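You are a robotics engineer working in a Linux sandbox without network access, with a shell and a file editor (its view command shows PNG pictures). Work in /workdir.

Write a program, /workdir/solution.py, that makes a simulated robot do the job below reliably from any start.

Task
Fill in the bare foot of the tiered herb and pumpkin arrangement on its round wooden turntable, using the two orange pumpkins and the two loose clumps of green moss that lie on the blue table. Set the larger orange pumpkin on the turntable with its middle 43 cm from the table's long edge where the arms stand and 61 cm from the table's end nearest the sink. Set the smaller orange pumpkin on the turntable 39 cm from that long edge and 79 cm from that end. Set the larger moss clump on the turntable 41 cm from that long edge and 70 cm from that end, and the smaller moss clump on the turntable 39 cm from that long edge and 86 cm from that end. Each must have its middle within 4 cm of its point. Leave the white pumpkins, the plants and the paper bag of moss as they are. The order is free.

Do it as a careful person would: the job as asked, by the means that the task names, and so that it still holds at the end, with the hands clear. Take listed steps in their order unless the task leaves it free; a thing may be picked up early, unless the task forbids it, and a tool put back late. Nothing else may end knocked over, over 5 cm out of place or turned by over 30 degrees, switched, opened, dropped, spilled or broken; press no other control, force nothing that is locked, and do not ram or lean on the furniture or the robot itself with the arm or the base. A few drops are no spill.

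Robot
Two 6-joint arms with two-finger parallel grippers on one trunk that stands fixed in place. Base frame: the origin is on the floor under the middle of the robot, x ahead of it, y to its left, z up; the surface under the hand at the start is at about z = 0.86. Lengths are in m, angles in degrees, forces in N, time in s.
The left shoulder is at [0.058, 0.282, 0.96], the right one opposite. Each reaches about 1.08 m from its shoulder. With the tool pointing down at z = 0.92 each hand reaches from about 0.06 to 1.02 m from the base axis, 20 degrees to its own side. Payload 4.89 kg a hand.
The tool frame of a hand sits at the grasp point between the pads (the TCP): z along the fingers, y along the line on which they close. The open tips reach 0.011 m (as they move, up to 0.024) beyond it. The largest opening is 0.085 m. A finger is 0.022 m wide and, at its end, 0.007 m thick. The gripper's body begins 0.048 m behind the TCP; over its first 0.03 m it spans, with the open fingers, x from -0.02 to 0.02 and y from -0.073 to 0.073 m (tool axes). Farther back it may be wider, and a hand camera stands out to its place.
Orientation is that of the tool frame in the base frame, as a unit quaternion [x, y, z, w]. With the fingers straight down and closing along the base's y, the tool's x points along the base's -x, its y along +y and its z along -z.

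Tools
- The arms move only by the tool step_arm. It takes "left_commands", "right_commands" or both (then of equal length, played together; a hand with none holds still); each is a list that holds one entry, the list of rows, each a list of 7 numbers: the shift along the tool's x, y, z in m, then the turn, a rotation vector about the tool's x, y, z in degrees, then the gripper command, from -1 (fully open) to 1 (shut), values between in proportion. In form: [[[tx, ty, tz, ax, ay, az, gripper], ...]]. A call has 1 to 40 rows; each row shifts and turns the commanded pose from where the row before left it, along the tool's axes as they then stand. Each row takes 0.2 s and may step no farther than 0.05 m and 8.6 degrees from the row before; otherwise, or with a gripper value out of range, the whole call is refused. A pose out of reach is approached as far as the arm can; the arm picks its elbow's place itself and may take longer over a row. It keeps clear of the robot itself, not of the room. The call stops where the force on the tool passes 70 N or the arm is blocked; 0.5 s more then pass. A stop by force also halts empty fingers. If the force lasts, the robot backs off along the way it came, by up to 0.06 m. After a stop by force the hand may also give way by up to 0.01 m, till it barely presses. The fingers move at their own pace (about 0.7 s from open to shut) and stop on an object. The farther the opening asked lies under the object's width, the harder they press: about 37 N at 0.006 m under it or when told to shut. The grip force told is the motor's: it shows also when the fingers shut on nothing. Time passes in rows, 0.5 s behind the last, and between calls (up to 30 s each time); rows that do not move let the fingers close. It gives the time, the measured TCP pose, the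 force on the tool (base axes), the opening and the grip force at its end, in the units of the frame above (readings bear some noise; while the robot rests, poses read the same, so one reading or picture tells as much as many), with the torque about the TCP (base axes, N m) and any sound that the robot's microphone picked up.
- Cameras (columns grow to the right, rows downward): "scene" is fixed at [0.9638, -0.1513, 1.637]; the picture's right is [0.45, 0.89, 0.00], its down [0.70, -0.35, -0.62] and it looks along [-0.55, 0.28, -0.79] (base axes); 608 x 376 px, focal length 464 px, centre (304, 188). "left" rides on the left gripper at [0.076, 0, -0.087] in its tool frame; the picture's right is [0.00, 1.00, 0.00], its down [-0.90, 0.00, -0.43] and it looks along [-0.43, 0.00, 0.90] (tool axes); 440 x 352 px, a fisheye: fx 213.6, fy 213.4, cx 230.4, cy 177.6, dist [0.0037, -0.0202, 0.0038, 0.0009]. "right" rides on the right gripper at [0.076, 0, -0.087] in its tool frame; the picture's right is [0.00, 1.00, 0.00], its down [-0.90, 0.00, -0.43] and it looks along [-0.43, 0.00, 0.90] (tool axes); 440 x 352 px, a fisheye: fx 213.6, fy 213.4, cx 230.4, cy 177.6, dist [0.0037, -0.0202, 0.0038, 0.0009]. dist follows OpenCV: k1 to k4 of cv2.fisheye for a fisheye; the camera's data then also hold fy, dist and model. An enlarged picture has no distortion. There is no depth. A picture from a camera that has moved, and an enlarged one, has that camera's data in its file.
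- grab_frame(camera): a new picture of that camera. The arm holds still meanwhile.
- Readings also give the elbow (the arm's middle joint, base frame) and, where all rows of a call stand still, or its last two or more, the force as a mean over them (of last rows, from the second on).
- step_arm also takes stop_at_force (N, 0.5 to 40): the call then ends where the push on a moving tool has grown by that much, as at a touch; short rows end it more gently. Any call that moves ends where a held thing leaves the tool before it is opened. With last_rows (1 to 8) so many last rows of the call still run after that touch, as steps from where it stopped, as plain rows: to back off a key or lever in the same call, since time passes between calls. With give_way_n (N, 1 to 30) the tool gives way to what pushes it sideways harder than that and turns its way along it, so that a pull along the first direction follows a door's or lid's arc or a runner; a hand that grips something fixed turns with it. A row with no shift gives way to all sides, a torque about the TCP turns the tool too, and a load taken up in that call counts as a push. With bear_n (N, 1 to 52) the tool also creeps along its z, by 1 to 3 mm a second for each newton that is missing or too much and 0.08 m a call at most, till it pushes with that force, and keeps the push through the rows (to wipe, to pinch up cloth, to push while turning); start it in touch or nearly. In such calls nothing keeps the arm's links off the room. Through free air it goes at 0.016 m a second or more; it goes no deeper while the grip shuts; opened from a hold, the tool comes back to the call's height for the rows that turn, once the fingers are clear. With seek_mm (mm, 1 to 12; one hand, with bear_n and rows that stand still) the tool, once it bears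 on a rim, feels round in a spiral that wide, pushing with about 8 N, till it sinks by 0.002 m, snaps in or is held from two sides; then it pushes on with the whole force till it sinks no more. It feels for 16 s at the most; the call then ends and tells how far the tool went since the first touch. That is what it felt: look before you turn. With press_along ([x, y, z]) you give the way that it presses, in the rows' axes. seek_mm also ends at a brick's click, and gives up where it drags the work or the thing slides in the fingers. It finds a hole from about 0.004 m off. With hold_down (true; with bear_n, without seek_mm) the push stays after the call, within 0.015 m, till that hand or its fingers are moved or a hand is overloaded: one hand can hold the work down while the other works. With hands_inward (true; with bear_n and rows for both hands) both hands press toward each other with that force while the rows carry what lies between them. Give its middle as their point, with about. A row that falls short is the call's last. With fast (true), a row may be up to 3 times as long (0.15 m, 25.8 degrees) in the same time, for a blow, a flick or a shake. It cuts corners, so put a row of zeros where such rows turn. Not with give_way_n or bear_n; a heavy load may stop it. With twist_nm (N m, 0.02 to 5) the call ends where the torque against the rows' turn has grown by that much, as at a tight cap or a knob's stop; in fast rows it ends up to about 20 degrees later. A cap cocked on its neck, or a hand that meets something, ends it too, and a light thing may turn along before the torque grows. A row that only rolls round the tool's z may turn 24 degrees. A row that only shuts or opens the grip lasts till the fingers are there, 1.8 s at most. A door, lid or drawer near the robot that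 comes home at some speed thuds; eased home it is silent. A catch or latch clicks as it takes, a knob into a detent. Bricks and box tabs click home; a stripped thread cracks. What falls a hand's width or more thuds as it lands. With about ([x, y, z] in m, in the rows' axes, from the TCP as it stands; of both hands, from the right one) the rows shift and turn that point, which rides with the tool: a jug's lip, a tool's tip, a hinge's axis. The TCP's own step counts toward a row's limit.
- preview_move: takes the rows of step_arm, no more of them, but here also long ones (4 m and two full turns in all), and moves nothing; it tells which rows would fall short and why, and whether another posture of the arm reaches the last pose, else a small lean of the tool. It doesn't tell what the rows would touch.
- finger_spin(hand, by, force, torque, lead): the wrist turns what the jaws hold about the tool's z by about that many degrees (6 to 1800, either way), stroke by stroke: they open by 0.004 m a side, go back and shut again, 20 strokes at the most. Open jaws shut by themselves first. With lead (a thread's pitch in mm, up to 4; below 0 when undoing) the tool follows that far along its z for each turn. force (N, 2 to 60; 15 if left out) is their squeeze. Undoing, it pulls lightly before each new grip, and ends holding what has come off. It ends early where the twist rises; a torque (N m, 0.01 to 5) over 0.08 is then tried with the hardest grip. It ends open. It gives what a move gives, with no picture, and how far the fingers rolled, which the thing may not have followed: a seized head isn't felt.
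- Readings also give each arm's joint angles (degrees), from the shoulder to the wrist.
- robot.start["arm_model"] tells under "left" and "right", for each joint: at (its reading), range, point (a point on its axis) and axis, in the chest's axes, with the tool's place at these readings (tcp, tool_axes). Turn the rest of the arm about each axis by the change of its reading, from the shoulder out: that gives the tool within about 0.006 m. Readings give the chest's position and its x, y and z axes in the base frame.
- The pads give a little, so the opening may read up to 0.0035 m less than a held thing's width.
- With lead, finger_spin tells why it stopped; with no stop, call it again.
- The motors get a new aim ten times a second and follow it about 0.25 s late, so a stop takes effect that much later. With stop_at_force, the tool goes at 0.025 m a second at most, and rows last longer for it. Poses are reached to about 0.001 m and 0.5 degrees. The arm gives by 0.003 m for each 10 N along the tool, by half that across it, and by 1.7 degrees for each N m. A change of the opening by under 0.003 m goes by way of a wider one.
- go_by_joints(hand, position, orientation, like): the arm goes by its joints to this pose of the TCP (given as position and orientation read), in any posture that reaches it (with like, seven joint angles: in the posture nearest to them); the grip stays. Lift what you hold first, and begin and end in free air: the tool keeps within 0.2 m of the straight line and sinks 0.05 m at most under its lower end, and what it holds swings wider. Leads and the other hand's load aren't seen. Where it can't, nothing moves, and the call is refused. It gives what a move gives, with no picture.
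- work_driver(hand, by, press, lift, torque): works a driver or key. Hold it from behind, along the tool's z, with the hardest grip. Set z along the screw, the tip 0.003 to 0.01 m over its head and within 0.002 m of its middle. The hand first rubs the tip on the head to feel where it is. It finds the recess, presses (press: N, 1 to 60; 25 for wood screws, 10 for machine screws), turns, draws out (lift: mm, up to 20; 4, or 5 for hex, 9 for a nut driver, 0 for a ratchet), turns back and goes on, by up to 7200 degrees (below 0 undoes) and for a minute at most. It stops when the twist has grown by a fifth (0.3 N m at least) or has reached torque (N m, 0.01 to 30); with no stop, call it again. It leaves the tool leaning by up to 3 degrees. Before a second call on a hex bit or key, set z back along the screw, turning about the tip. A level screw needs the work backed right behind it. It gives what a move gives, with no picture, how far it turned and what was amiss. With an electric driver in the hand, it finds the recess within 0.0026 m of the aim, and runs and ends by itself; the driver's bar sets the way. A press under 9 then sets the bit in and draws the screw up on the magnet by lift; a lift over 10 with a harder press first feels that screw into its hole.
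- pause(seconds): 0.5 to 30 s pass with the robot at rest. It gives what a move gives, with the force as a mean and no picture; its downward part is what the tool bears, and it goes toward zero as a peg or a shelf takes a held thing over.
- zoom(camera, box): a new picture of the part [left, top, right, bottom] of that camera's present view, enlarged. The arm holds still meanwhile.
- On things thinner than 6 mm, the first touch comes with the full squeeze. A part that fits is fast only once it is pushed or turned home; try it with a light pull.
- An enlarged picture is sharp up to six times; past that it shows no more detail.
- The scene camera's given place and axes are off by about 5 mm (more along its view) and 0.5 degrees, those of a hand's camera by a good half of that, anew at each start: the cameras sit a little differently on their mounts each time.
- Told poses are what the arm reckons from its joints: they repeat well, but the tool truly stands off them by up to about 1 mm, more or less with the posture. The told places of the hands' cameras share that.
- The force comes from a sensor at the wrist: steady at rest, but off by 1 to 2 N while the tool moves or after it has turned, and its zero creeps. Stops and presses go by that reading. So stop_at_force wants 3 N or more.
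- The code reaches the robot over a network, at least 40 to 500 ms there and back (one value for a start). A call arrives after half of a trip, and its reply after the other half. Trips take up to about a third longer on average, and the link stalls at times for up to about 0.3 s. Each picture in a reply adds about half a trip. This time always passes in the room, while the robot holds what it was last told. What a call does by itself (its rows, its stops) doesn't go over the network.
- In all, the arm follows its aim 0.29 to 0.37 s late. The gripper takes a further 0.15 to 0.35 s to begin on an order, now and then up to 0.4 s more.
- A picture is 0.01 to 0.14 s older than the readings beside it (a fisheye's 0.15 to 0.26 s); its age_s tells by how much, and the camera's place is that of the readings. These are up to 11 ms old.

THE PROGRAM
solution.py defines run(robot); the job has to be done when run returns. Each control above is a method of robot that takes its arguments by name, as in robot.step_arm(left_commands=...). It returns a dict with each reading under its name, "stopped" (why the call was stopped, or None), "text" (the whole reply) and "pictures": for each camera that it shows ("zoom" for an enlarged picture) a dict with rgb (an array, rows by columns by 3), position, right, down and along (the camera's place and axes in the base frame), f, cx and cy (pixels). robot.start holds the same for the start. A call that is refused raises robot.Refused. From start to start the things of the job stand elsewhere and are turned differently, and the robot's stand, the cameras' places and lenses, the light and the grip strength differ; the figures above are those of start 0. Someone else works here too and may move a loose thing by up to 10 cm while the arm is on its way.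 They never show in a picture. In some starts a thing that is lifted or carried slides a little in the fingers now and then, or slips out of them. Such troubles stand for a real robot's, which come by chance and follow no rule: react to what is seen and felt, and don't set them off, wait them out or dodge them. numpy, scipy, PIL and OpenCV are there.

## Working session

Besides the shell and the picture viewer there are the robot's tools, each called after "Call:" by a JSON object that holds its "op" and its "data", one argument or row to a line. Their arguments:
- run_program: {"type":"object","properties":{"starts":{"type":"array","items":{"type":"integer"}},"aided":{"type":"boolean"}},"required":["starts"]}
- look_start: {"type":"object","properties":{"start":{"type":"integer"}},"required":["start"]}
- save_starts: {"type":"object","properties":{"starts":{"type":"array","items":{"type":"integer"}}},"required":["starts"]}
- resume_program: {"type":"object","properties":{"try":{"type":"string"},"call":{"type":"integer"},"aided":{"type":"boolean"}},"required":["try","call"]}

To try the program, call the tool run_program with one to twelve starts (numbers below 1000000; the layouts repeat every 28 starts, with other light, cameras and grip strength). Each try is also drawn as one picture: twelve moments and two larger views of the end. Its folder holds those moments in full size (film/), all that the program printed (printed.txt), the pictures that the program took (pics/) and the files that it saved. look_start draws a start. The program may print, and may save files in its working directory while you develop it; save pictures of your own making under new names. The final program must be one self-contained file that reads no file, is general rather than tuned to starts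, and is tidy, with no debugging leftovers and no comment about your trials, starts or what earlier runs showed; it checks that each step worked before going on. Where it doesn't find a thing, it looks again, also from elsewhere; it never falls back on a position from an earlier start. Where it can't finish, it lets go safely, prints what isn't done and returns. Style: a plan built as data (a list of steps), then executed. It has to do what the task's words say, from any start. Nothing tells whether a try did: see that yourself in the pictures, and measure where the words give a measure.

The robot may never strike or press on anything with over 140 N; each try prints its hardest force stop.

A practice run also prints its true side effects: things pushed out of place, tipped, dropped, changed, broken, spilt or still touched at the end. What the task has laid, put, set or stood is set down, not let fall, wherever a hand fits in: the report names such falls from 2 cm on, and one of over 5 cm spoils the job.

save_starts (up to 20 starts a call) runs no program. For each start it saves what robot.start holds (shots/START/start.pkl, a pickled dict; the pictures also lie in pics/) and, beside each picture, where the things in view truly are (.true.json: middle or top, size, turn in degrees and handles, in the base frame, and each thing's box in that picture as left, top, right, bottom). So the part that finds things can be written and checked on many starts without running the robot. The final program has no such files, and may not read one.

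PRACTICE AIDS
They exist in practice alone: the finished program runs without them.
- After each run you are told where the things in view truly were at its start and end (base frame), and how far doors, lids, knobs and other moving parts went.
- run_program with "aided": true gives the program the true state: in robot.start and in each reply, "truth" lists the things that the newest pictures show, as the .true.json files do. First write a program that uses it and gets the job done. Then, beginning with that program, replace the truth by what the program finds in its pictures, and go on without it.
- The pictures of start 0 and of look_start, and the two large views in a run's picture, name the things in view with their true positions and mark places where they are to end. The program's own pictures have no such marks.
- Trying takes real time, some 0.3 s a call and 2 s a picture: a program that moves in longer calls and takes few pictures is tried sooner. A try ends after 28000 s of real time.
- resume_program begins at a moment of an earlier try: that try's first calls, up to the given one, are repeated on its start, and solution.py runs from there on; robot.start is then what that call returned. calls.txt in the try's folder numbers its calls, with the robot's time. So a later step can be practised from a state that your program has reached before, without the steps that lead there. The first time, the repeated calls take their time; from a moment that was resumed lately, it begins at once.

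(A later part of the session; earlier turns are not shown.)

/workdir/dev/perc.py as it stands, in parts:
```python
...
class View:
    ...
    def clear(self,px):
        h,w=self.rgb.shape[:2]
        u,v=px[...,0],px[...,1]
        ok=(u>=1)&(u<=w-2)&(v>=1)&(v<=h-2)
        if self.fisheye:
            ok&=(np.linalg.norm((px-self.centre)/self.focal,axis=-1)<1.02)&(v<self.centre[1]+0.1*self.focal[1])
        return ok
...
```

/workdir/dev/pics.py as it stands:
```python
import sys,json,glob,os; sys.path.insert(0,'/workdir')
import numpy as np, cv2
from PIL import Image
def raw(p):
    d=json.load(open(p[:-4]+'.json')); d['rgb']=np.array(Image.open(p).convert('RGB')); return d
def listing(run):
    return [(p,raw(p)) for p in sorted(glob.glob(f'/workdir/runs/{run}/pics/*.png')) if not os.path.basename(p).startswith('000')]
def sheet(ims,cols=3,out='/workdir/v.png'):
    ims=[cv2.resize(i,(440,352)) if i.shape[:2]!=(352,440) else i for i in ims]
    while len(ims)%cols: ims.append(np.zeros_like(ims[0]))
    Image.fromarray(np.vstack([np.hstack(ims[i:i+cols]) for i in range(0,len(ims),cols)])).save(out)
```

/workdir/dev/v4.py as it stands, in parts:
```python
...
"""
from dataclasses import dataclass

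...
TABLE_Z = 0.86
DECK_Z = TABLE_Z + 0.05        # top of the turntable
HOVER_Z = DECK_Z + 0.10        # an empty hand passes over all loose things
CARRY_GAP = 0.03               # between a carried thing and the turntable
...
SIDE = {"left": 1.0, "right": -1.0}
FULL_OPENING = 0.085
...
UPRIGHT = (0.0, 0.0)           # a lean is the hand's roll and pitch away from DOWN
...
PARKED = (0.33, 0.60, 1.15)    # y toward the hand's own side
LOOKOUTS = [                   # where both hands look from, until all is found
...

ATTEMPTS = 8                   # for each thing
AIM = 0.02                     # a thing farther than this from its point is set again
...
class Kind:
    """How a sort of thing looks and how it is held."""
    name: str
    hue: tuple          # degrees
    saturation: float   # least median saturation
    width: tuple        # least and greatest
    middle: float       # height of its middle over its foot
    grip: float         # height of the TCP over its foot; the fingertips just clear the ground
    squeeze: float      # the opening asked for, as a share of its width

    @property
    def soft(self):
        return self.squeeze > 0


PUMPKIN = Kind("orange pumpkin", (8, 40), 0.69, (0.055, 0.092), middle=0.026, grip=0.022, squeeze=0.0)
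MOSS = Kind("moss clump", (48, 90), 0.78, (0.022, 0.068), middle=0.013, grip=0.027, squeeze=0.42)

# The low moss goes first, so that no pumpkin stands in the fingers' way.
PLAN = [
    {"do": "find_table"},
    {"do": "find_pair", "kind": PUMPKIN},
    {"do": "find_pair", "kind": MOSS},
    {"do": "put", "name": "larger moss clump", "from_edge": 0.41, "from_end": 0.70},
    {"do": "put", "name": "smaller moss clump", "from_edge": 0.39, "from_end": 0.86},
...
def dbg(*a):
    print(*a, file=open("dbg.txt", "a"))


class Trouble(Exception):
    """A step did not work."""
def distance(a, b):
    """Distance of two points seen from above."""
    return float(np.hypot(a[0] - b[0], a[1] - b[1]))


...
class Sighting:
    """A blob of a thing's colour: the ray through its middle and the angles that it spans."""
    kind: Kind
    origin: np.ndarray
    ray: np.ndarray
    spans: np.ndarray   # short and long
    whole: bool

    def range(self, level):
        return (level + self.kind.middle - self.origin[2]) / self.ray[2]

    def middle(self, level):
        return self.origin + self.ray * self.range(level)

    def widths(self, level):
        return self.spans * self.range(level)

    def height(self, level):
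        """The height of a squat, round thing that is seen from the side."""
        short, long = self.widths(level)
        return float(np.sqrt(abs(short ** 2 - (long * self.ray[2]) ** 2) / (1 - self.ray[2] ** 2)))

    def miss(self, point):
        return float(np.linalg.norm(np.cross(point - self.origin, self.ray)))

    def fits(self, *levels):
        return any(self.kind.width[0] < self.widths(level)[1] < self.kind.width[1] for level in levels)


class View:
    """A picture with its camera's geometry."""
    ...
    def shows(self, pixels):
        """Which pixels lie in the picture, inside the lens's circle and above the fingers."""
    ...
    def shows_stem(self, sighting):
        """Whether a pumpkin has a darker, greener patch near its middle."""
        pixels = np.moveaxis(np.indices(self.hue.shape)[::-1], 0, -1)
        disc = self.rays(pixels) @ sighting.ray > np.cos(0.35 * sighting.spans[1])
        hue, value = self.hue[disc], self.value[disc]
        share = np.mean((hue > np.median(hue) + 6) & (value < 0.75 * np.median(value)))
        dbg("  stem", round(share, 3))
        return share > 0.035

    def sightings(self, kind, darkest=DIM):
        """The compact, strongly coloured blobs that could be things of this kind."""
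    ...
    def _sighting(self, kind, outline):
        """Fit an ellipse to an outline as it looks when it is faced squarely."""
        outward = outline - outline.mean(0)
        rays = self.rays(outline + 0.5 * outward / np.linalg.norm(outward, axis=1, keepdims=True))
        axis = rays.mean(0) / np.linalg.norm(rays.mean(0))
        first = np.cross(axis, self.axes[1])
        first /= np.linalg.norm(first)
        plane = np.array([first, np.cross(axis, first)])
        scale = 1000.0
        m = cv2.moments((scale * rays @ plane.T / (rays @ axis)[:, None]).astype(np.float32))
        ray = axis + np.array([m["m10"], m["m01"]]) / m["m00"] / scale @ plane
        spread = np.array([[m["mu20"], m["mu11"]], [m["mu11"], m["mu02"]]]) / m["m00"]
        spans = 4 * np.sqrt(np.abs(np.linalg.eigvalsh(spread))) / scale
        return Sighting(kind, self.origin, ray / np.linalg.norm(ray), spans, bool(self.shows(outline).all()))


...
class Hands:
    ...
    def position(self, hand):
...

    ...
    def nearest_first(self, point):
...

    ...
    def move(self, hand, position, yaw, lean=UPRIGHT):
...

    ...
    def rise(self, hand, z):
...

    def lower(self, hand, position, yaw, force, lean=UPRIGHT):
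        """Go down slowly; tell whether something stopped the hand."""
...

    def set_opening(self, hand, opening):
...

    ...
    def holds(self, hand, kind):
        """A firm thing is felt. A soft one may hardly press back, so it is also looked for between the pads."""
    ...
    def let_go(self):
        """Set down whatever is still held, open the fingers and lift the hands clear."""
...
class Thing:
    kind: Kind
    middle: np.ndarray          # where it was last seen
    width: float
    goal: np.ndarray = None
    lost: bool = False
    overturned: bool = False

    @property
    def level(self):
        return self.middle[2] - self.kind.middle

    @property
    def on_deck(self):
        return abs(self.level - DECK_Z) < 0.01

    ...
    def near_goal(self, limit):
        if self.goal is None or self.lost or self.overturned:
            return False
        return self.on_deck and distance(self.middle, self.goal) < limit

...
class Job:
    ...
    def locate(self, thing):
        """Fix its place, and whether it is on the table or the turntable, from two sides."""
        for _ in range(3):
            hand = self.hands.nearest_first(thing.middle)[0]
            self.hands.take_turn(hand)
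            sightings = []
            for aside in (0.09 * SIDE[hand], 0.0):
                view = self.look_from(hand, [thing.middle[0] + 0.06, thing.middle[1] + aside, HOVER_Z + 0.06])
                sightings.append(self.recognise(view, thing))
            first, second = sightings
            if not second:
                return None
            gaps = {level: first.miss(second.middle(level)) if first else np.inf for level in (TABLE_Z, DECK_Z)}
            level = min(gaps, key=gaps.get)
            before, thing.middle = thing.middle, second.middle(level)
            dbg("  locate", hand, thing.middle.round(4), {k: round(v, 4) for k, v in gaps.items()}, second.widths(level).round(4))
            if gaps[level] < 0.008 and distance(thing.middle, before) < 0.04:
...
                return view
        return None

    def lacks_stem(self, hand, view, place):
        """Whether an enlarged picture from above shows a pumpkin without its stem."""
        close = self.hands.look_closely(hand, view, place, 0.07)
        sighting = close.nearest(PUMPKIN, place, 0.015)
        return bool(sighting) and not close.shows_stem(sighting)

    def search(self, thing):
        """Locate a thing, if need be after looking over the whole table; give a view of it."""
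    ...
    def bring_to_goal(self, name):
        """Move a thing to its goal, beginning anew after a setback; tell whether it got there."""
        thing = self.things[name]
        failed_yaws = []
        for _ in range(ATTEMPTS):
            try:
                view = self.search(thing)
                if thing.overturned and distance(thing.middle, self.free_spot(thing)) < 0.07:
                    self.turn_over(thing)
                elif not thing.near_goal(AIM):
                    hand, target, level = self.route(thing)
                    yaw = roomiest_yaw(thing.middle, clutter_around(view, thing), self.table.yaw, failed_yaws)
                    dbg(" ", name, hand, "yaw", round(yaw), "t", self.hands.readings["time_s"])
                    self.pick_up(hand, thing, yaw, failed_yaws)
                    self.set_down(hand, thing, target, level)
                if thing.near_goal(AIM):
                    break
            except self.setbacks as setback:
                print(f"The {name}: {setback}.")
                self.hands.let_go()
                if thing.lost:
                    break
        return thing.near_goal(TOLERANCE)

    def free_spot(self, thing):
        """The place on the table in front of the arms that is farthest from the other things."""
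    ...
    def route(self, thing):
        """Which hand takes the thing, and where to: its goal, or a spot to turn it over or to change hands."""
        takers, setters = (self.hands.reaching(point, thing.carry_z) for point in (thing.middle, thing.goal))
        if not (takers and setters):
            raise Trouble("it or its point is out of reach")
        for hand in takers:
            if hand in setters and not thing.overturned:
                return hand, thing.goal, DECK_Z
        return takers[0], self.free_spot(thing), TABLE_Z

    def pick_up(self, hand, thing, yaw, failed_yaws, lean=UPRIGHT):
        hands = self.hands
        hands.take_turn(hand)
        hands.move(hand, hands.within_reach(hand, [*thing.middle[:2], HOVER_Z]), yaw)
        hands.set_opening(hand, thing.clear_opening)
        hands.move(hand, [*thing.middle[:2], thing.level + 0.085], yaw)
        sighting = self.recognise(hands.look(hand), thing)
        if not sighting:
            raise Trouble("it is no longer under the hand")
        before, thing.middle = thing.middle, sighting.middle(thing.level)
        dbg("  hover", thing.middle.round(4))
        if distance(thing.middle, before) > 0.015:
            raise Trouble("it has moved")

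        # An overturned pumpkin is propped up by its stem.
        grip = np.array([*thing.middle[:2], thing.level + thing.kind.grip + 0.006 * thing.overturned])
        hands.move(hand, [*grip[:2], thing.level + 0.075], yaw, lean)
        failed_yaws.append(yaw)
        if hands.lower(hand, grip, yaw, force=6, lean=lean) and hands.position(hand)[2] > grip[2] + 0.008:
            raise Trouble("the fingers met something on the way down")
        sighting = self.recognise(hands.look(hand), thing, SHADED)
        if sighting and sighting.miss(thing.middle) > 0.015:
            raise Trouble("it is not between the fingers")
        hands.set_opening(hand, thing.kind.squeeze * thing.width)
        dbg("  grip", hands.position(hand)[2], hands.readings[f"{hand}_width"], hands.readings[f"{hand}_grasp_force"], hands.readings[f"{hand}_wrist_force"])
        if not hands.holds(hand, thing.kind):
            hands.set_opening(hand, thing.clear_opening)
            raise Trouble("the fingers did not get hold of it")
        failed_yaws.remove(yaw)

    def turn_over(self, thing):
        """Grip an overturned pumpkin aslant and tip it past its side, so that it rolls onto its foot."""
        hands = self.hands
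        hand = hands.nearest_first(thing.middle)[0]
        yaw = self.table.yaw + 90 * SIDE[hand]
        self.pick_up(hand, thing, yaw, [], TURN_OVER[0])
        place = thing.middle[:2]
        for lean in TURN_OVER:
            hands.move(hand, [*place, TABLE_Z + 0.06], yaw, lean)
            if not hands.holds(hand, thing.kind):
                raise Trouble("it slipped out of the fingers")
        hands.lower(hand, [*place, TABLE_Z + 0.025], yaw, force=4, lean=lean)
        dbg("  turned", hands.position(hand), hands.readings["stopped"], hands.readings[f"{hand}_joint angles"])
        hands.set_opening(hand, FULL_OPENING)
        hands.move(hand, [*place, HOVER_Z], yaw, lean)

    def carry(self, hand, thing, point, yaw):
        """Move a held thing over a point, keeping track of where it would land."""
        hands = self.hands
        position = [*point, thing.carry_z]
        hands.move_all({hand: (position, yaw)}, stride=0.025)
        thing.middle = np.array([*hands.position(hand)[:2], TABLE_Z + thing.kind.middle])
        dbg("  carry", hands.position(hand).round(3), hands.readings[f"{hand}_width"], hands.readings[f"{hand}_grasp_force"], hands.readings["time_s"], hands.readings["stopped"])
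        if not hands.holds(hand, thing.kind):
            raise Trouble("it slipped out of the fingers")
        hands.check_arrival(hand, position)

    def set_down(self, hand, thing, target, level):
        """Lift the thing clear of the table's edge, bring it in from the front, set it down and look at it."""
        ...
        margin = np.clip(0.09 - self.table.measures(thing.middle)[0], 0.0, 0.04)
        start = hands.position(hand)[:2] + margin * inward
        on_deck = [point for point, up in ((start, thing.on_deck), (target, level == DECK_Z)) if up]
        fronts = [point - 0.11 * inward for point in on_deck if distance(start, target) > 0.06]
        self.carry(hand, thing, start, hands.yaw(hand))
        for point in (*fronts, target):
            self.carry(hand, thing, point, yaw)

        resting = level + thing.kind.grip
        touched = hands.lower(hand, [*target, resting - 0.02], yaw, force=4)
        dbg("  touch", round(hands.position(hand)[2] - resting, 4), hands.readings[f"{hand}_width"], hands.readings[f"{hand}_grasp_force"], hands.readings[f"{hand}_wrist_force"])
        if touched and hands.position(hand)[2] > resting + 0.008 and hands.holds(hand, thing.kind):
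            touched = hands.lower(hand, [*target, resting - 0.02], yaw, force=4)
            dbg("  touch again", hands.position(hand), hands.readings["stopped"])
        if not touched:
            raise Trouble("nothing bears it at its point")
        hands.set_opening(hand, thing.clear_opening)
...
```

View /workdir/v.png

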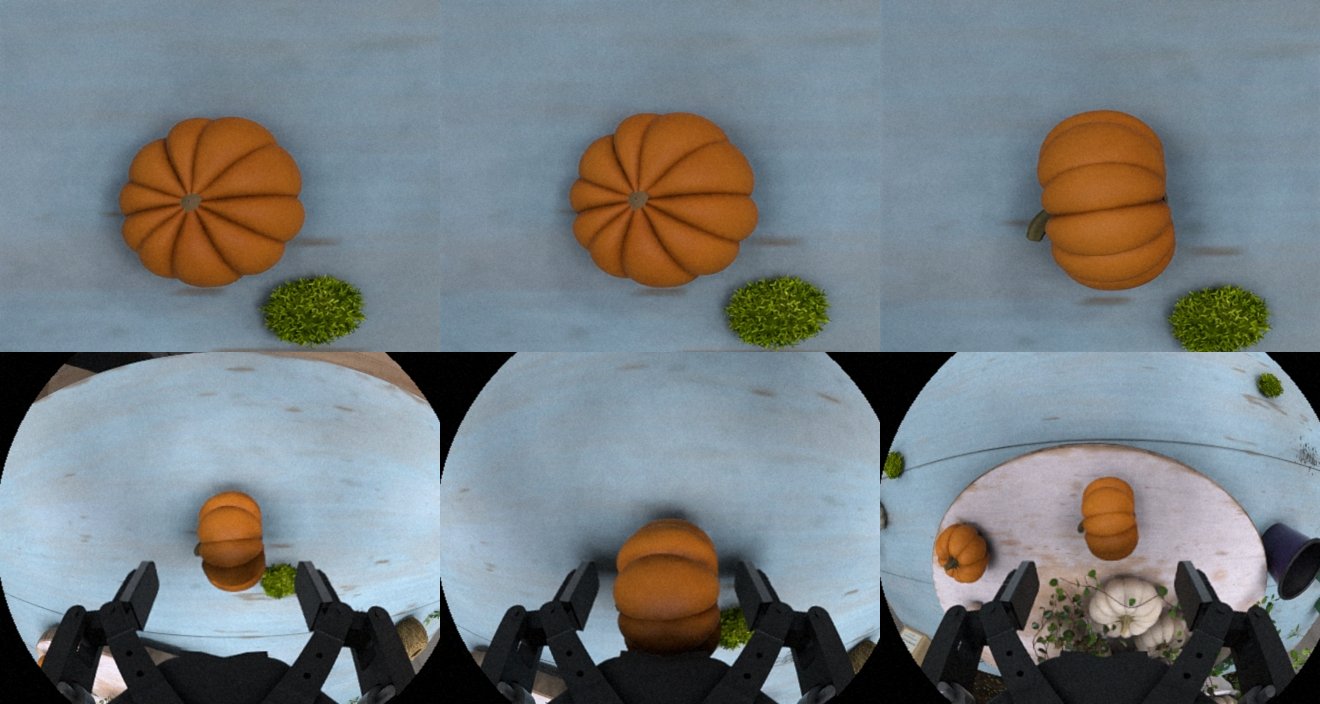

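```bash
cd /workdir && python3 - <<'E'
p='dev/v4.py'; s=open(p).read()
def rep(a,b,n=1):
    global s
    assert s.count(a)==n,(a,s.count(a))
    s=s.replace(a,b)
rep('''TURN_OVER = ((0.0, -38.0), (0.0, 68.0))   # the leans that take and release an overturned pumpkin
''','''LEAN_TO_TAKE = (0.0, -38.0)    # from here to the next lean, the hand tips a pumpkin past its side
LEAN_TO_RIGHT = (0.0, 68.0)
''')
rep('ATTEMPTS = 8  ','ATTEMPTS = 10 ')
rep('''    spans: np.ndarray   # short and long
''','''    spans: np.ndarray   # short and long
    bearing: float      # of the long span, seen from above
''')
rep('np.cos(0.35 * sighting.spans[1])','np.cos(0.35 * sighting.spans[0])')
rep('''        spans = 4 * np.sqrt(np.abs(np.linalg.eigvalsh(spread))) / scale
        return Sighting(kind, self.origin, ray / np.linalg.norm(ray), spans, bool(self.shows(outline).all()))
''','''        variances, directions = np.linalg.eigh(spread)
        x, y, _ = directions[:, 1] @ plane
        return Sighting(kind, self.origin, ray / np.linalg.norm(ray), 4 * np.sqrt(np.abs(variances)) / scale,
                        float(np.degrees(np.arctan2(y, x))), bool(self.shows(outline).all()))
''')
rep('''    overturned: bool = False
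''','''    tipped: Sighting = None     # how a pumpkin looks that does not stand on its foot
''')
rep('self.lost or self.overturned:','self.lost or self.tipped:')
rep('thing.overturned = thing.kind is PUMPKIN and self.lacks_stem(hand, view, thing.middle)','thing.tipped = self.stemless(hand, view, thing.middle) if thing.kind is PUMPKIN else None')
rep('''    def lacks_stem(self, hand, view, place):
        """Whether an enlarged picture from above shows a pumpkin without its stem."""
''','''    def stemless(self, hand, view, place):
        """The sighting of a pumpkin in an enlarged picture from above, if no stem shows on top of it."""
''')
rep('return bool(sighting) and not close.shows_stem(sighting)','return sighting if sighting and not close.shows_stem(sighting) else None')
rep('if thing.overturned and distance(thing.middle, self.free_spot(thing)) < 0.07:\n                    self.turn_over(thing)','if thing.tipped and distance(thing.middle, self.free_spot(thing)) < 0.07:\n                    self.stand_up(thing)')
rep('not thing.overturned:','not thing.tipped:')
rep('or a spot to turn it over or to change hands','or a spot to stand it up or to change hands')
rep('''        # An overturned pumpkin is propped up by its stem.
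        grip = np.array([*thing.middle[:2], thing.level + thing.kind.grip + 0.006 * thing.overturned])
''','''        grip = np.array([*thing.middle[:2], thing.level + thing.grip])
''')
rep('''    @property
    def carry_z(self):
        return DECK_Z + CARRY_GAP + self.kind.grip
''','''    @property
    def grip(self):
        """A tipped pumpkin stands taller, so it is held higher up."""
        return self.kind.grip + (0.007 if self.tipped else 0.0)

    @property
    def carry_z(self):
        return DECK_Z + CARRY_GAP + self.grip
''')
rep('resting = level + thing.kind.grip','resting = level + thing.grip')
a=s.index('    def turn_over('); b=s.index('    def carry(')
s=s[:a]+'''    def stand_up(self, thing):
        """Tip a pumpkin along the table, so that it rolls toward its foot. It may take several turns."""
        hands = self.hands
        hand = hands.nearest_first(thing.middle)[0]
        sideways = self.table.yaw + 90 * SIDE[hand]
        short, long = thing.tipped.spans
        if short < 0.86 * long:     # it lies on its side, so the fingers must close along its long span
            taking = SIDE[hand] * ((SIDE[hand] * thing.tipped.bearing - 45) % 180 - 45), UPRIGHT
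        else:
            taking = sideways, LEAN_TO_TAKE
        dbg("  stand_up", round(short / long, 2), taking)
        self.pick_up(hand, thing, *taking)
        place = thing.middle[:2]
        for yaw, lean in (taking, (sideways, taking[1]), (sideways, LEAN_TO_RIGHT)):
            hands.move(hand, [*place, TABLE_Z + 0.06], yaw, lean)
            if not hands.holds(hand, thing.kind):
                raise Trouble("it slipped out of the fingers")
        hands.lower(hand, [*place, TABLE_Z + 0.022], sideways, force=4, lean=LEAN_TO_RIGHT)
        dbg("  turned", hands.position(hand), hands.readings["stopped"], hands.readings[f"{hand}_joint angles"])
        hands.set_opening(hand, FULL_OPENING)
        hands.move(hand, [*place, HOVER_Z], sideways, LEAN_TO_RIGHT)

'''+s[b:]
rep('def pick_up(self, hand, thing, yaw, failed_yaws, lean=UPRIGHT):','def pick_up(self, hand, thing, yaw, lean=UPRIGHT):')
rep('self.pick_up(hand, thing, yaw, failed_yaws)','self.pick_up(hand, thing, yaw)')
rep('        failed_yaws = []\n','')
rep('self.table.yaw, failed_yaws)','self.table.yaw, thing.failed_yaws)')
rep('        failed_yaws.append(yaw)\n','        thing.failed_yaws.append(yaw)\n')
rep('        failed_yaws.remove(yaw)\n','        thing.failed_yaws.clear()\n')
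rep('''does not stand on its foot
''','''does not stand on its foot
    failed_yaws: list = field(default_factory=list)
''')
rep('from dataclasses import dataclass','from dataclasses import dataclass, field')
open(p,'w').write(s)
E
cat > dev/fliptest.py <<'E'

# ---- throwaway test: lay each pumpkin on its side at a random bearing first; moss skipped
import random
PLAN[:]=[p for p in PLAN if p.get('kind') is not MOSS and 'moss' not in p.get('name','')]
Job.sizes=lambda self,pair:[t.width for t in pair]
_btg=Job.bring_to_goal
_done=set()
def btg(self,name):
    thing=self.things[name]; hands=self.hands
    if name not in _done:
        _done.add(name)
        for _ in range(6):
            try:
                self.search(thing)
                if thing.tipped: break
                hand=self.hands.nearest_first(thing.middle)[0]
                if distance(thing.middle,self.free_spot(thing))<0.07:
                    y=90*SIDE[hand]; pl=thing.middle[:2]; L=(0.,52.)
                    self.pick_up(hand,thing,y,LEAN_TO_TAKE)
                    for lean in (LEAN_TO_TAKE,L): hands.move(hand,[*pl,0.92],y,lean)
                    hands.lower(hand,[*pl,0.88],y,4,L); hands.set_opening(hand,0.085); hands.move(hand,[*pl,HOVER_Z],y,L)
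                else:
                    self.pick_up(hand,thing,self.table.yaw)
                    self.set_down(hand,thing,self.free_spot(thing),TABLE_Z)
            except Trouble as e:
                print('TEST setup',e); self.hands.let_go()
        try:
            if thing.tipped:
                short,long=thing.tipped.spans
                print('TEST',name,'tipped',round(short/long,2))
                y=(thing.tipped.bearing)%180-90
                self.pick_up(hand,thing,y); pl=thing.middle[:2]; y2=random.uniform(-100,100)
                hands.move(hand,[*pl,0.91],y); hands.move(hand,[*pl,0.91],y2); hands.lower(hand,[*pl,0.875],y2,4); hands.set_opening(hand,0.085); hands.rise(hand,HOVER_Z)
        except Trouble as e:
            print('TEST setup',e); self.hands.let_go()
        dbg('---- setup done')
    return _btg(self,name)
Job.bring_to_goal=btg
E
cat dev/v4.py dev/fliptest.py > solution.py; python3 - <<'E'
import sys; sys.path.insert(0,'/workdir/dev')
from pics import *
import v4 as S
v=S.View(raw('/workdir/runs/019_start157/pics/204_zoom.png'))
for s in v.sightings(S.PUMPKIN): print(s.spans[0]/s.spans[1], s.bearing, v.shows_stem(s))
for side in (1,-1): print([ (b, side*((side*b-45)%180-45)) for b in (0,30,60,90,135,180,-60)])
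E
rm -f dbg.txt
```

```text
0.633530405054462 -172.7978654841694 False
[(0, 90), (30, 120), (60, -30), (90, 0), (135, 45), (180, 90), (-60, 30)]
[(0, -90), (30, -60), (60, -30), (90, 0), (135, 45), (180, -90), (-60, 30)]
```

Call:
{"op": "run_program", "data": {
  "starts": [157,158,165]
}}

```text
start 157: the program ran to its end; ended at 366 s after 269 calls; force stops 1, the hardest at 70 N; side effects: none; picture: runs/020_start157/film.png
truly, at the start (base frame, m): mini pumpkin middle [0.41, 0.035, 0.891], turned -90.0 degrees; turntable front top [0.675, 0.17, 0.91], turned -90.0 degrees; mini pumpkin middle [0.345, 0.218, 0.888], turned -32.0 degrees; moss clump middle [0.569, -0.16, 0.874]; moss clump middle [0.479, 0.45, 0.87]; sage sprig middle [0.836, 0.364, 1.16], turned to -0.1 degrees (shut 0.0, open 80.0); wire vine sprig middle [0.813, 0.311, 1.029], turned to 0.0 degrees (shut 0.0, open 80.0); wire vine sprig middle [0.791, 0.213, 1.017], turned to 0.0 degrees (shut 0.0, open 80.0); wire vine sprig middle [0.849, 0.296, 1.124], turned to 0.0 degrees (shut 0.0, open 80.0); wire vine sprig middle [0.776, 0.297, 0.962], turned to 0.0 degrees (shut 0.0, open 80.0); wire vine sprig middle [0.822, 0.314, 1.032], turned to 0.0 degrees (shut 0.0, open 80.0); marjoram sprig middle [0.859, 0.339, 1.174], turned to -0.0 degrees (shut 0.0, open 80.0); wire vine sprig middle [0.823, 0.219, 1.062], turned to 0.0 degrees (shut 0.0, open 80.0); wire vine sprig middle [0.855, 0.285, 1.13], turned to -0.0 degrees (shut 0.0, open 80.0); wire vine sprig middle [0.827, 0.309, 1.028], turned to -0.0 degrees (shut 0.0, open 80.0); wire vine sprig middle [0.855, 0.289, 1.107], turned to -0.0 degrees (shut 0.0, open 80.0)
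truly, at the end (base frame, m): mini pumpkin middle [0.7, 0.045, 0.941], turned 93.0 degrees; turntable front top [0.675, 0.17, 0.91], turned -90.0 degrees; mini pumpkin middle [0.661, 0.225, 0.938], turned -20.0 degrees; moss clump middle [0.569, -0.16, 0.874]; moss clump middle [0.479, 0.45, 0.87]; ball of twine middle [0.63, 0.72, 0.895], turned -90.0 degrees; mini pumpkin middle [0.611, -0.46, 0.893], turned -166.0 degrees
truly, parts that move: sage sprig turns from 0 (shut) to 80 (open) degrees: -0.1 at the start, -0.1 to -0.1 on the way, -0.1 at the end; wire vine sprig turns from 0 (shut) to 80 (open) degrees: 0 at the start, 0 to 0 on the way, 0 at the end; wire vine sprig turns from 0 (shut) to 80 (open) degrees: 0 at the start, 0 to 0 on the way, 0 at the end; wire vine sprig turns from 0 (shut) to 80 (open) degrees: 0 at the start, 0 to 0 on the way, 0 at the end; wire vine sprig turns from 0 (shut) to 80 (open) degrees: 0 at the start, 0 to 0 on the way, 0 at the end; wire vine sprig turns from 0 (shut) to 80 (open) degrees: 0 at the start, 0 to 0 on the way, 0 at the end; marjoram sprig turns from 0 (shut) to 80 (open) degrees: -0 at the start, -0 to -0 on the way, -0 at the end; wire vine sprig turns from 0 (shut) to 80 (open) degrees: 0 at the start, 0 to 0 on the way, 0 at the end
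TEST larger orange pumpkin tipped 0.76
TEST smaller orange pumpkin tipped 0.95
TEST setup the left hand did not get through (stopped in row 3 (left hand): the force on the tool passed its limit at 70 N (the readings are from after the stop); the commanded pose is now the measured one)
Done: the larger orange pumpkin is 0.3 cm from its point.
Done: the smaller orange pumpkin is 0.7 cm from its point.

start 158: the program ran to its end; ended at 478 s after 339 calls; force stops 0; side effects: none; picture: runs/020_start158/film.png
truly, at the start (base frame, m): mini pumpkin middle [0.397, -0.185, 0.891], turned 176.0 degrees; turntable front top [0.625, 0.12, 0.91], turned -90.0 degrees; mini pumpkin middle [0.26, 0.226, 0.888], turned -107.0 degrees; moss clump middle [0.519, -0.21, 0.874]; moss clump middle [0.429, 0.4, 0.87]; wire vine sprig middle [0.726, 0.247, 0.962], turned to 0.0 degrees (shut 0.0, open 80.0); wire vine sprig middle [0.763, 0.261, 1.029], turned to 0.0 degrees (shut 0.0, open 80.0); wire vine sprig middle [0.741, 0.163, 1.017], turned to 0.0 degrees (shut 0.0, open 80.0); wire vine sprig middle [0.772, 0.264, 1.032], turned to 0.0 degrees (shut 0.0, open 80.0); wire vine sprig middle [0.777, 0.259, 1.028], turned to -0.0 degrees (shut 0.0, open 80.0); wire vine sprig middle [0.774, 0.272, 1.01], turned to 0.0 degrees (shut 0.0, open 80.0); wire vine sprig middle [0.773, 0.169, 1.062], turned to 0.0 degrees (shut 0.0, open 80.0); sage sprig middle [0.786, 0.314, 1.16], turned to -0.1 degrees (shut 0.0, open 80.0); wire vine sprig middle [0.772, 0.25, 0.998], turned to 0.0 degrees (shut 0.0, open 80.0); mini pumpkin middle [0.729, 0.196, 0.942], turned -82.0 degrees; wire vine sprig middle [0.77, 0.163, 1.042], turned to 0.0 degrees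 (shut 0.0, open 80.0)
truly, at the end (base frame, m): mini pumpkin middle [0.65, -0.004, 0.941], turned -175.0 degrees; turntable front top [0.625, 0.12, 0.91], turned -90.0 degrees; mini pumpkin middle [0.614, 0.177, 0.938], turned -93.0 degrees; moss clump middle [0.519, -0.21, 0.874]; moss clump middle [0.431, 0.399, 0.87]; mini pumpkin middle [0.561, -0.51, 0.893], turned -166.0 degrees; ball of twine middle [0.58, 0.67, 0.895], turned -90.0 degrees; oregano cutting middle [0.571, 0.82, 0.868], turned -90.0 degrees
truly, parts that move: wire vine sprig turns from 0 (shut) to 80 (open) degrees: 0 at the start, 0 to 0 on the way, 0 at the end; wire vine sprig turns from 0 (shut) to 80 (open) degrees: 0 at the start, 0 to 0 on the way, 0 at the end; wire vine sprig turns from 0 (shut) to 80 (open) degrees: 0 at the start, 0 to 0 on the way, 0 at the end; wire vine sprig turns from 0 (shut) to 80 (open) degrees: 0 at the start, 0 to 0 on the way, 0 at the end; wire vine sprig turns from 0 (shut) to 80 (open) degrees: -0 at the start, -0 to -0 on the way, -0 at the end; wire vine sprig turns from 0 (shut) to 80 (open) degrees: 0 at the start, 0 to 0 on the way, 0 at the end; wire vine sprig turns from 0 (shut) to 80 (open) degrees: 0 at the start, 0 to 0 on the way, 0 at the end; sage sprig turns from 0 (shut) to 80 (open) degrees: -0.1 at the start, -0.1 to -0.1 on the way, -0.1 at the end
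TEST setup it is no longer under the hand
TEST larger orange pumpkin tipped 0.77
The larger orange pumpkin: the right hand did not get through (stopped in row 7 (right hand): the held thing left the tool; the commanded pose is now the measured one).
TEST setup it slipped out of the fingers
TEST smaller orange pumpkin tipped 0.95
The smaller orange pumpkin: it slipped out of the fingers.
Done: the larger orange pumpkin is 0.2 cm from its point.
Done: the smaller orange pumpkin is 0.3 cm from its point.

start 165: the program ran to its end; ended at 347 s after 239 calls; force stops 0; side effects: none; picture: runs/020_start165/film.png
truly, at the start (base frame, m): mini pumpkin middle [0.528, 0.051, 0.891], turned -90.0 degrees; turntable front top [0.625, 0.22, 0.91], turned -90.0 degrees; mini pumpkin middle [0.347, 0.291, 0.888], turned 78.0 degrees; moss clump middle [0.519, -0.11, 0.874]; moss clump middle [0.429, 0.5, 0.87]; nursery pot middle [0.683, 0.567, 0.906], turned -178.0 degrees; wire vine sprig middle [0.726, 0.347, 0.962], turned to 0.0 degrees (shut 0.0, open 80.0); wire vine sprig middle [0.763, 0.361, 1.029], turned to 0.0 degrees (shut 0.0, open 80.0); sage sprig middle [0.786, 0.414, 1.16], turned to -0.1 degrees (shut 0.0, open 80.0); ball of twine middle [0.58, 0.77, 0.895], turned -90.0 degrees; wire vine sprig middle [0.772, 0.364, 1.032], turned to 0.0 degrees (shut 0.0, open 80.0); wire vine sprig middle [0.775, 0.391, 0.995], turned to 0.0 degrees (shut 0.0, open 80.0); wire vine sprig middle [0.774, 0.372, 1.01], turned to 0.0 degrees (shut 0.0, open 80.0); oregano sprig middle [0.805, 0.486, 1.022], turned to -0.0 degrees (shut 0.0, open 80.0); wire vine sprig middle [0.777, 0.359, 1.028], turned to -0.0 degrees (shut 0.0, open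 80.0); oregano sprig middle [0.809, 0.471, 1.036], turned to 0.0 degrees (shut 0.0, open 80.0)
truly, at the end (base frame, m): mini pumpkin middle [0.647, 0.1, 0.941], turned 93.0 degrees; turntable front top [0.625, 0.22, 0.91], turned -90.0 degrees; mini pumpkin middle [0.608, 0.278, 0.938], turned 127.0 degrees; moss clump middle [0.519, -0.11, 0.874]; moss clump middle [0.429, 0.5, 0.87]; ball of twine middle [0.58, 0.77, 0.895], turned -90.0 degrees; mini pumpkin middle [0.561, -0.41, 0.893], turned -166.0 degrees; nursery pot middle [0.683, 0.567, 0.906], turned -178.0 degrees
truly, parts that move: wire vine sprig turns from 0 (shut) to 80 (open) degrees: 0 at the start, 0 to 0 on the way, 0 at the end; wire vine sprig turns from 0 (shut) to 80 (open) degrees: 0 at the start, 0 to 0 on the way, 0 at the end; sage sprig turns from 0 (shut) to 80 (open) degrees: -0.1 at the start, -0.1 to -0.1 on the way, -0.1 at the end; wire vine sprig turns from 0 (shut) to 80 (open) degrees: 0 at the start, 0 to 0 on the way, 0 at the end; wire vine sprig turns from 0 (shut) to 80 (open) degrees: 0 at the start, 0 to 0 on the way, 0 at the end; oregano sprig turns from 0 (shut) to 80 (open) degrees: -0 at the start, -0 to -0 on the way, -0 at the end; wire vine sprig turns from 0 (shut) to 80 (open) degrees: -0 at the start, -0 to -0 on the way, -0 at the end; oregano sprig turns from 0 (shut) to 80 (open) degrees: 0 at the start, 0 to 0 on the way, 0 at the end
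TEST larger orange pumpkin tipped 0.76
TEST setup it has moved
TEST smaller orange pumpkin tipped 0.96
Done: the larger orange pumpkin is 0.8 cm from its point.
Done: the smaller orange pumpkin is 0.6 cm from its point.
```

```bash
cd /workdir && for s in 157 158 165; do echo == $s; grep -E "stem|turned|setup|grip|stand" runs/020_start$s/dbg.txt | cut -c1-48 | tr '\n' '|' | tr -s ' '; echo; done; grep -n "70 N\|limit" runs/020_start157/calls.txt | head -3 | cut -c1-300; sed -n 1,3p runs/020_start157/calls.txt | cut -c1-300;  grep -E "turned" runs/020_start157/dbg.txt | sed 's/stopped.*\[/[/'
```

```text
== 157
 stem 0.098| grip 0.8816 0.0713 42.0 [-0.6, -0.1, -0.6]| stem 0.092| grip 0.8821 0.072 42.0 [-0.1, 0.1, 0.5]| stem 0.0| grip 0.8889 0.0715 41.8 [-0.1, -0.2, 2.8]|---- setup done| stem 0.0| stand_up 0.75 (-73.59001519395295, (0.0, 0.0))| grip 0.8891 0.0715 41.2 [0.2, -0.5, 0.0]| turned [ 0.4178 -0.2734 0.923 ] stopped in ro| stem 0.0| stand_up 0.77 (-89.014022481707, (0.0, 0.0))| grip 0.8893 0.0715 42.2 [0.1, 0.2, 0.2]| turned [ 0.415 -0.2571 0.8834] stopped in ro| stem 0.077| grip 0.8829 0.0704 41.2 [-0.6, -0.3, 2.7]| stem 0.128| grip 0.8821 0.0715 41.4 [-0.9, 0.5, -0.8]| stem 0.127| grip 0.8822 0.0724 41.4 [-0.1, 1.2, 2.8]| stem 0.004| grip 0.8893 0.0728 42.0 [-0.1, -0.5, 2.6]|---- setup done| stem 0.007| stand_up 0.95 (np.float64(89.94487914031144), | grip 0.8896 0.0732 41.9 [0.1, -0.2, 3.3]| turned [0.4233 0.413 0.8954] stopped in row 7| stem 0.007| stand_up 0.93 (np.float64(89.94487914031144), | grip 0.8896 0.0741 42.0 [0.1, 0.1, 3.4]| turned [0.436 0.3466 0.8957] stopped in row 7| stem 0.0| stand_up 0.64 (100.60966313352, (0.0, 0.0))| grip 0.8891 0.0741 41.5 [-0.7, 1.3, 3.1]| turned [0.4345 0.352 0.8823] None [-41.9, 13.| stem 0.124| grip 0.8826 0.0692 41.9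 [-0.1, -0.1, -0.3]|
== 158
 stem 0.095| grip 0.8825 0.0723 34.9 [0.1, -0.6, 0.2]| stem 0.093| stem 0.095| grip 0.8824 0.0723 34.3 [-0.8, 0.5, 2.4]| stem 0.094| grip 0.8825 0.071 34.3 [0.2, -0.1, 0.4]| stem 0.0| grip 0.8896 0.0717 34.6 [0.0, 0.3, -0.2]|---- setup done| stem 0.0| stand_up 0.78 (-8.11638689940088, (0.0, 0.0))| grip 0.889 0.0717 34.6 [0.4, -0.2, 0.2]| turned [ 0.382 -0.3027 0.8851] stopped in ro| stem 0.002| stand_up 0.97 (np.float64(-90.2501400463755), | grip 0.8883 0.0717 34.8 [0.1, 0.2, 0.2]| turned [ 0.3828 -0.2999 0.8995] stopped in ro| stem 0.0| stand_up 0.75 (-87.67509687508476, (0.0, 0.0))| grip 0.8885 0.0704 34.7 [-0.3, -0.5, -0.3]| stem 0.091| grip 0.8822 0.072 35.2 [-0.1, -0.2, 0.3]| stem 0.113| grip 0.8829 0.0742 35.2 [-0.8, -0.3, 2.5]| stem 0.115| grip 0.8817 0.072 35.0 [-0.2, -0.1, 0.8]| stem 0.118| grip 0.8818 0.072 34.5 [0.1, 0.3, 3.1]| stem 0.0| grip 0.8886 0.0739 34.7 [-0.2, 0.0, -0.3]|---- setup done| stem 0.0| stand_up 0.95 (np.float64(89.7498599536245), (| grip 0.8895 0.0701 34.7 [0.3, -0.3, 3.8]| stem 0.0| stand_up 0.92 (np.float64(89.7498599536245), (| grip 0.889 0.0678 34.9 [-0.5, 0.3, 2.9]| turned [0.384 0.4252 0.8992] stopped in row 6| stem 0.0| stand_up 0.66 (65.70397544621741, (0.0, 0.0))| grip 0.8887 0.0717 34.8 [-0.1, -0.1, 2.2]| turned [0.3742 0.4302 0.8814] None [-56.6, 12.| stem 0.108| grip 0.8819 0.072 34.7 [0.1, -0.2, 2.2]|
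== 165
 stem 0.095| grip 0.8825 0.0713 41.4 [-0.5, 0.3, 2.4]| stem 0.097| grip 0.8817 0.0719 41.6 [0.3, 0.1, 0.1]| stem 0.0| grip 0.8889 0.0716 41.7 [-0.2, 1.1, -0.3]|---- setup done| stem 0.0| stand_up 0.75 (-99.9093259085135, (0.0, 0.0))| grip 0.8888 0.0716 41.3 [0.9, 0.7, -0.7]| turned [ 0.3569 -0.2347 0.8836] stopped in ro| stem 0.096| grip 0.8818 0.07 41.0 [0.9, 0.1, -0.9]| stem 0.123| grip 0.8825 0.0739 41.9 [-0.2, 0.1, 2.6]| stem 0.126| stem 0.123| grip 0.8816 0.0709 41.5 [-0.3, 0.5, 0.4]| stem 0.007| grip 0.8899 0.0739 41.5 [-0.4, -0.1, 3.2]|---- setup done| stem 0.009| stand_up 0.96 (np.float64(-89.9592085791089), | grip 0.8891 0.0736 41.7 [-0.3, -0.7, 4.0]| turned [ 0.333 -0.192 0.8959] stopped in ro| stem 0.0| stand_up 0.63 (-76.04997386000446, (0.0, 0.0))| grip 0.8892 0.0742 42.4 [-0.3, -0.8, 2.4]| turned [ 0.3281 -0.198 0.8823] None [-30.5, | stem 0.12| grip 0.8828 0.0703 41.8 [-0.1, 0.0, 2.4]|
1 2.5 s step_arm
2 2.6 s grab_frame
3 2.7 s grab_frame
  turned [ 0.4178 -0.2734  0.923 ] [-33.8, 2.3, 0.0, 135.4, 84.0, 39.5, 29.4]
  turned [ 0.415  -0.2571  0.8834] [-31.6, 7.8, 0.0, 138.8, 94.5, 38.1, 31.8]
  turned [0.4233 0.413  0.8954] [-49.3, 13.6, 0.0, 125.9, 77.8, 53.0, 18.1]
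  turned [0.436  0.3466 0.8957] [-41.2, 11.2, 0.0, 129.8, 82.8, 45.8, 23.3]
  turned [0.4345 0.352  0.8823] None [-41.9, 13.4, 0.0, 130.1, 84.5, 46.4, 22.3]
```

```bash
cd /workdir && ls runs/020_start157 runs/020_start157/film; grep -n -B6 -A3 "setup done" runs/020_start157/dbg.txt | cut -c1-120 | tail -11; sed -n '165,190p' runs/020_start157/calls.txt | tr '\n' ';'; python3 - <<'E'
import sys; sys.path.insert(0,'dev')
from pics import *
for p,d in listing('020_start157'):
    n=int(p.split('/')[-1][:3])
    if 178<=n<=205 and 'left' in p:
        dn=np.array(d['down']); r=np.array(d['right'])
        print(p[-12:],np.round(d['position'],3),'yaw',round(np.degrees(np.arctan2(-r[0],-r[1]))), round(d.get('time_s',0),1))
E
```

```text
runs/020_start157:
calls.txt
dbg.txt
film
film.png
pics
printed.txt
solution.py

runs/020_start157/film:
00_0s.png
01_21s.png
02_40s.png
03_68s.png
04_94s.png
05_113s.png
06_142s.png
07_167s.png
08_211s.png
09_264s.png
10_311s.png
11_366s.png
--
53-  grip 0.8822 0.0724 41.4 [-0.1, 1.2, 2.8]
54-  locate left [0.4216 0.4171 0.886 ] {0.86: 0.002, 0.91: 0.0184} [0.0686 0.0709]
55-  locate left [0.4212 0.4177 0.886 ] {0.86: 0.0019, 0.91: 0.0175} [0.0683 0.0717]
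56-  stem 0.004
57-  hover [0.4241 0.4206 0.886 ]
58-  grip 0.8893 0.0728 42.0 [-0.1, -0.5, 2.6]
59:---- setup done
60-  locate left [0.4204 0.4096 0.886 ] {0.86: 0.0012, 0.91: 0.0166} [0.0679 0.072 ]
61-  stem 0.007
62-  stand_up 0.95 (np.float64(89.94487914031144), (0.0, -38.0))
165 227.5 s grab_frame;166 228.9 s step_arm;167 229.0 s grab_frame;168 230.5 s step_arm;169 230.6 s grab_frame;170 232.0 s step_arm;171 232.0 s grab_frame;172 232.2 s zoom;173 234.9 s step_arm;174 235.8 s step_arm;175 236.9 s step_arm;176 237.0 s grab_frame;177 238.0 s step_arm;178 240.7 s step_arm;179 240.8 s grab_frame;180 242.7 s step_arm;181 243.6 s step_arm;182 245.0 s step_arm;183 246.0 s step_arm;184 248.3 s step_arm;185 249.6 s step_arm;186 252.3 s step_arm;187 252.4 s grab_frame;188 253.8 s step_arm;189 253.8 s grab_frame;190 254.0 s zoom;181_left.png [0.424 0.298 1.032] yaw 90 0
185_left.png [0.428 0.259 0.903] yaw 90 0
194_left.png [0.411 0.464 1.156] yaw -180 0
196_left.png [0.412 0.372 1.156] yaw -180 0
198_left.png [0.404 0.508 1.156] yaw -180 0
200_left.png [0.405 0.417 1.157] yaw -180 0
```

```bash
cd /workdir && cat > solution.py <<'E'
def run(robot):
    print(robot.start["text"][:1500])
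    robot.grab_frame(camera="scene"); robot.grab_frame(camera="left")
E
```

```text
(no output)
```

Call:
{"op": "resume_program", "data": {
  "try": "runs/020_start157",
  "call": 182
}}

```text
start 157: the program ran to its end; ended at 245 s after 2 calls; force stops 1, the hardest at 70 N; side effects: stock pumpkin tipped; stock pumpkin is still touched; picture: runs/021_start157/film.png
truly, at the start (base frame, m): mini pumpkin middle [0.41, 0.035, 0.891], turned -90.0 degrees; turntable front top [0.675, 0.17, 0.91], turned -90.0 degrees; mini pumpkin middle [0.345, 0.218, 0.888], turned -32.0 degrees; moss clump middle [0.569, -0.16, 0.874]; moss clump middle [0.479, 0.45, 0.87]; sage sprig middle [0.836, 0.364, 1.16], turned to -0.1 degrees (shut 0.0, open 80.0); wire vine sprig middle [0.813, 0.311, 1.029], turned to 0.0 degrees (shut 0.0, open 80.0); wire vine sprig middle [0.791, 0.213, 1.017], turned to 0.0 degrees (shut 0.0, open 80.0); wire vine sprig middle [0.849, 0.296, 1.124], turned to 0.0 degrees (shut 0.0, open 80.0); wire vine sprig middle [0.776, 0.297, 0.962], turned to 0.0 degrees (shut 0.0, open 80.0); wire vine sprig middle [0.822, 0.314, 1.032], turned to 0.0 degrees (shut 0.0, open 80.0); marjoram sprig middle [0.859, 0.339, 1.174], turned to -0.0 degrees (shut 0.0, open 80.0); wire vine sprig middle [0.823, 0.219, 1.062], turned to 0.0 degrees (shut 0.0, open 80.0); wire vine sprig middle [0.855, 0.285, 1.13], turned to -0.0 degrees (shut 0.0, open 80.0); wire vine sprig middle [0.827, 0.309, 1.028], turned to -0.0 degrees (shut 0.0, open 80.0); wire vine sprig middle [0.855, 0.289, 1.107], turned to -0.0 degrees (shut 0.0, open 80.0)
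truly, at the end (base frame, m): mini pumpkin middle [0.7, 0.045, 0.941], turned 93.0 degrees; turntable front top [0.675, 0.17, 0.91], turned -90.0 degrees; mini pumpkin middle [0.423, 0.42, 0.884], turned 29.0 degrees; moss clump middle [0.569, -0.16, 0.874]; moss clump middle [0.479, 0.45, 0.87]; nursery pot middle [0.733, 0.517, 0.906], turned -178.0 degrees; ball of twine middle [0.63, 0.72, 0.895], turned -90.0 degrees; wire vine sprig middle [0.776, 0.297, 0.962], turned to 0.0 degrees (shut 0.0, open 80.0); mini pumpkin middle [0.78, 0.246, 0.942], turned -82.0 degrees; mini pumpkin middle [0.611, -0.46, 0.893], turned -166.0 degrees; wire vine sprig middle [0.825, 0.341, 0.995], turned to 0.0 degrees (shut 0.0, open 80.0); wire vine sprig middle [0.813, 0.311, 1.029], turned to 0.0 degrees (shut 0.0, open 80.0); wire vine sprig middle [0.824, 0.322, 1.01], turned to 0.0 degrees (shut 0.0, open 80.0); wire vine sprig middle [0.822, 0.3, 0.998], turned to 0.0 degrees (shut 0.0, open 80.0); wire vine sprig middle [0.822, 0.314, 1.032], turned to 0.0 degrees (shut 0.0, open 80.0); wire vine sprig middle [0.827, 0.309, 1.028], turned to -0.0 degrees (shut 0.0, open 80.0)
truly, parts that move: sage sprig turns from 0 (shut) to 80 (open) degrees: -0.1 at the start, -0.1 to -0.1 on the way, -0.1 at the end; wire vine sprig turns from 0 (shut) to 80 (open) degrees: 0 at the start, 0 to 0 on the way, 0 at the end; wire vine sprig turns from 0 (shut) to 80 (open) degrees: 0 at the start, 0 to 0 on the way, 0 at the end; wire vine sprig turns from 0 (shut) to 80 (open) degrees: 0 at the start, 0 to 0 on the way, 0 at the end; wire vine sprig turns from 0 (shut) to 80 (open) degrees: 0 at the start, 0 to 0 on the way, 0 at the end; wire vine sprig turns from 0 (shut) to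 80 (open) degrees: 0 at the start, 0 to 0 on the way, 0 at the end; marjoram sprig turns from 0 (shut) to 80 (open) degrees: -0 at the start, -0 to -0 on the way, -0 at the end; wire vine sprig turns from 0 (shut) to 80 (open) degrees: 0 at the start, 0 to 0 on the way, 0 at the end
time_s: 245.0
left_position: [0.4249, 0.4207, 0.9174]
left_orientation: [-0.602, 0.799, 0.006, 0.002]
left_wrist_force: [-0.2, 0.4, 6.6]
left_ft_torque: [-0.07, 0.28, -0.02]
left_width: 0.0601
left_grasp_force: 35.1
left_joint angles: [-21.2, -11.7, 0.0, 135.3, 123.6, 90.7, 52.8]
left_elbow: [-0.0181, 0.382, 1.3759]
right_position: [0.33, -0.6002, 1.1506]
right_orientation: [-0.002, 1.0, 0.0, -0.001]
right_wrist_force: [0.4, 0.0, 0.2]
right_ft_torque: [0.01, 0.06, -0.01]
right_width: 0.0853
right_grasp_force: 0.0
right_joint angles: [-58.0, -26.9, 0.0, 109.0, 82.1, 90.1, -58.3]
right_elbow: [-0.036, -0.253, 1.339]
left joints allow a turn about the tool's z of: [220.0, -120.0]
chest position: [0.0, -0.0001, 0.9601]
chest axes: [[1.0, 0.0, 0.0], [0.0, 1.0, 0.0001], [0.0, -0.0001, 1.0]]
stops so far: 1, the hardest at 70 N
stopped in row 3 (left hand): the force on the tool passed its limit at 70 N (the readings are from after the stop); the commanded pose is now the measured one
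```

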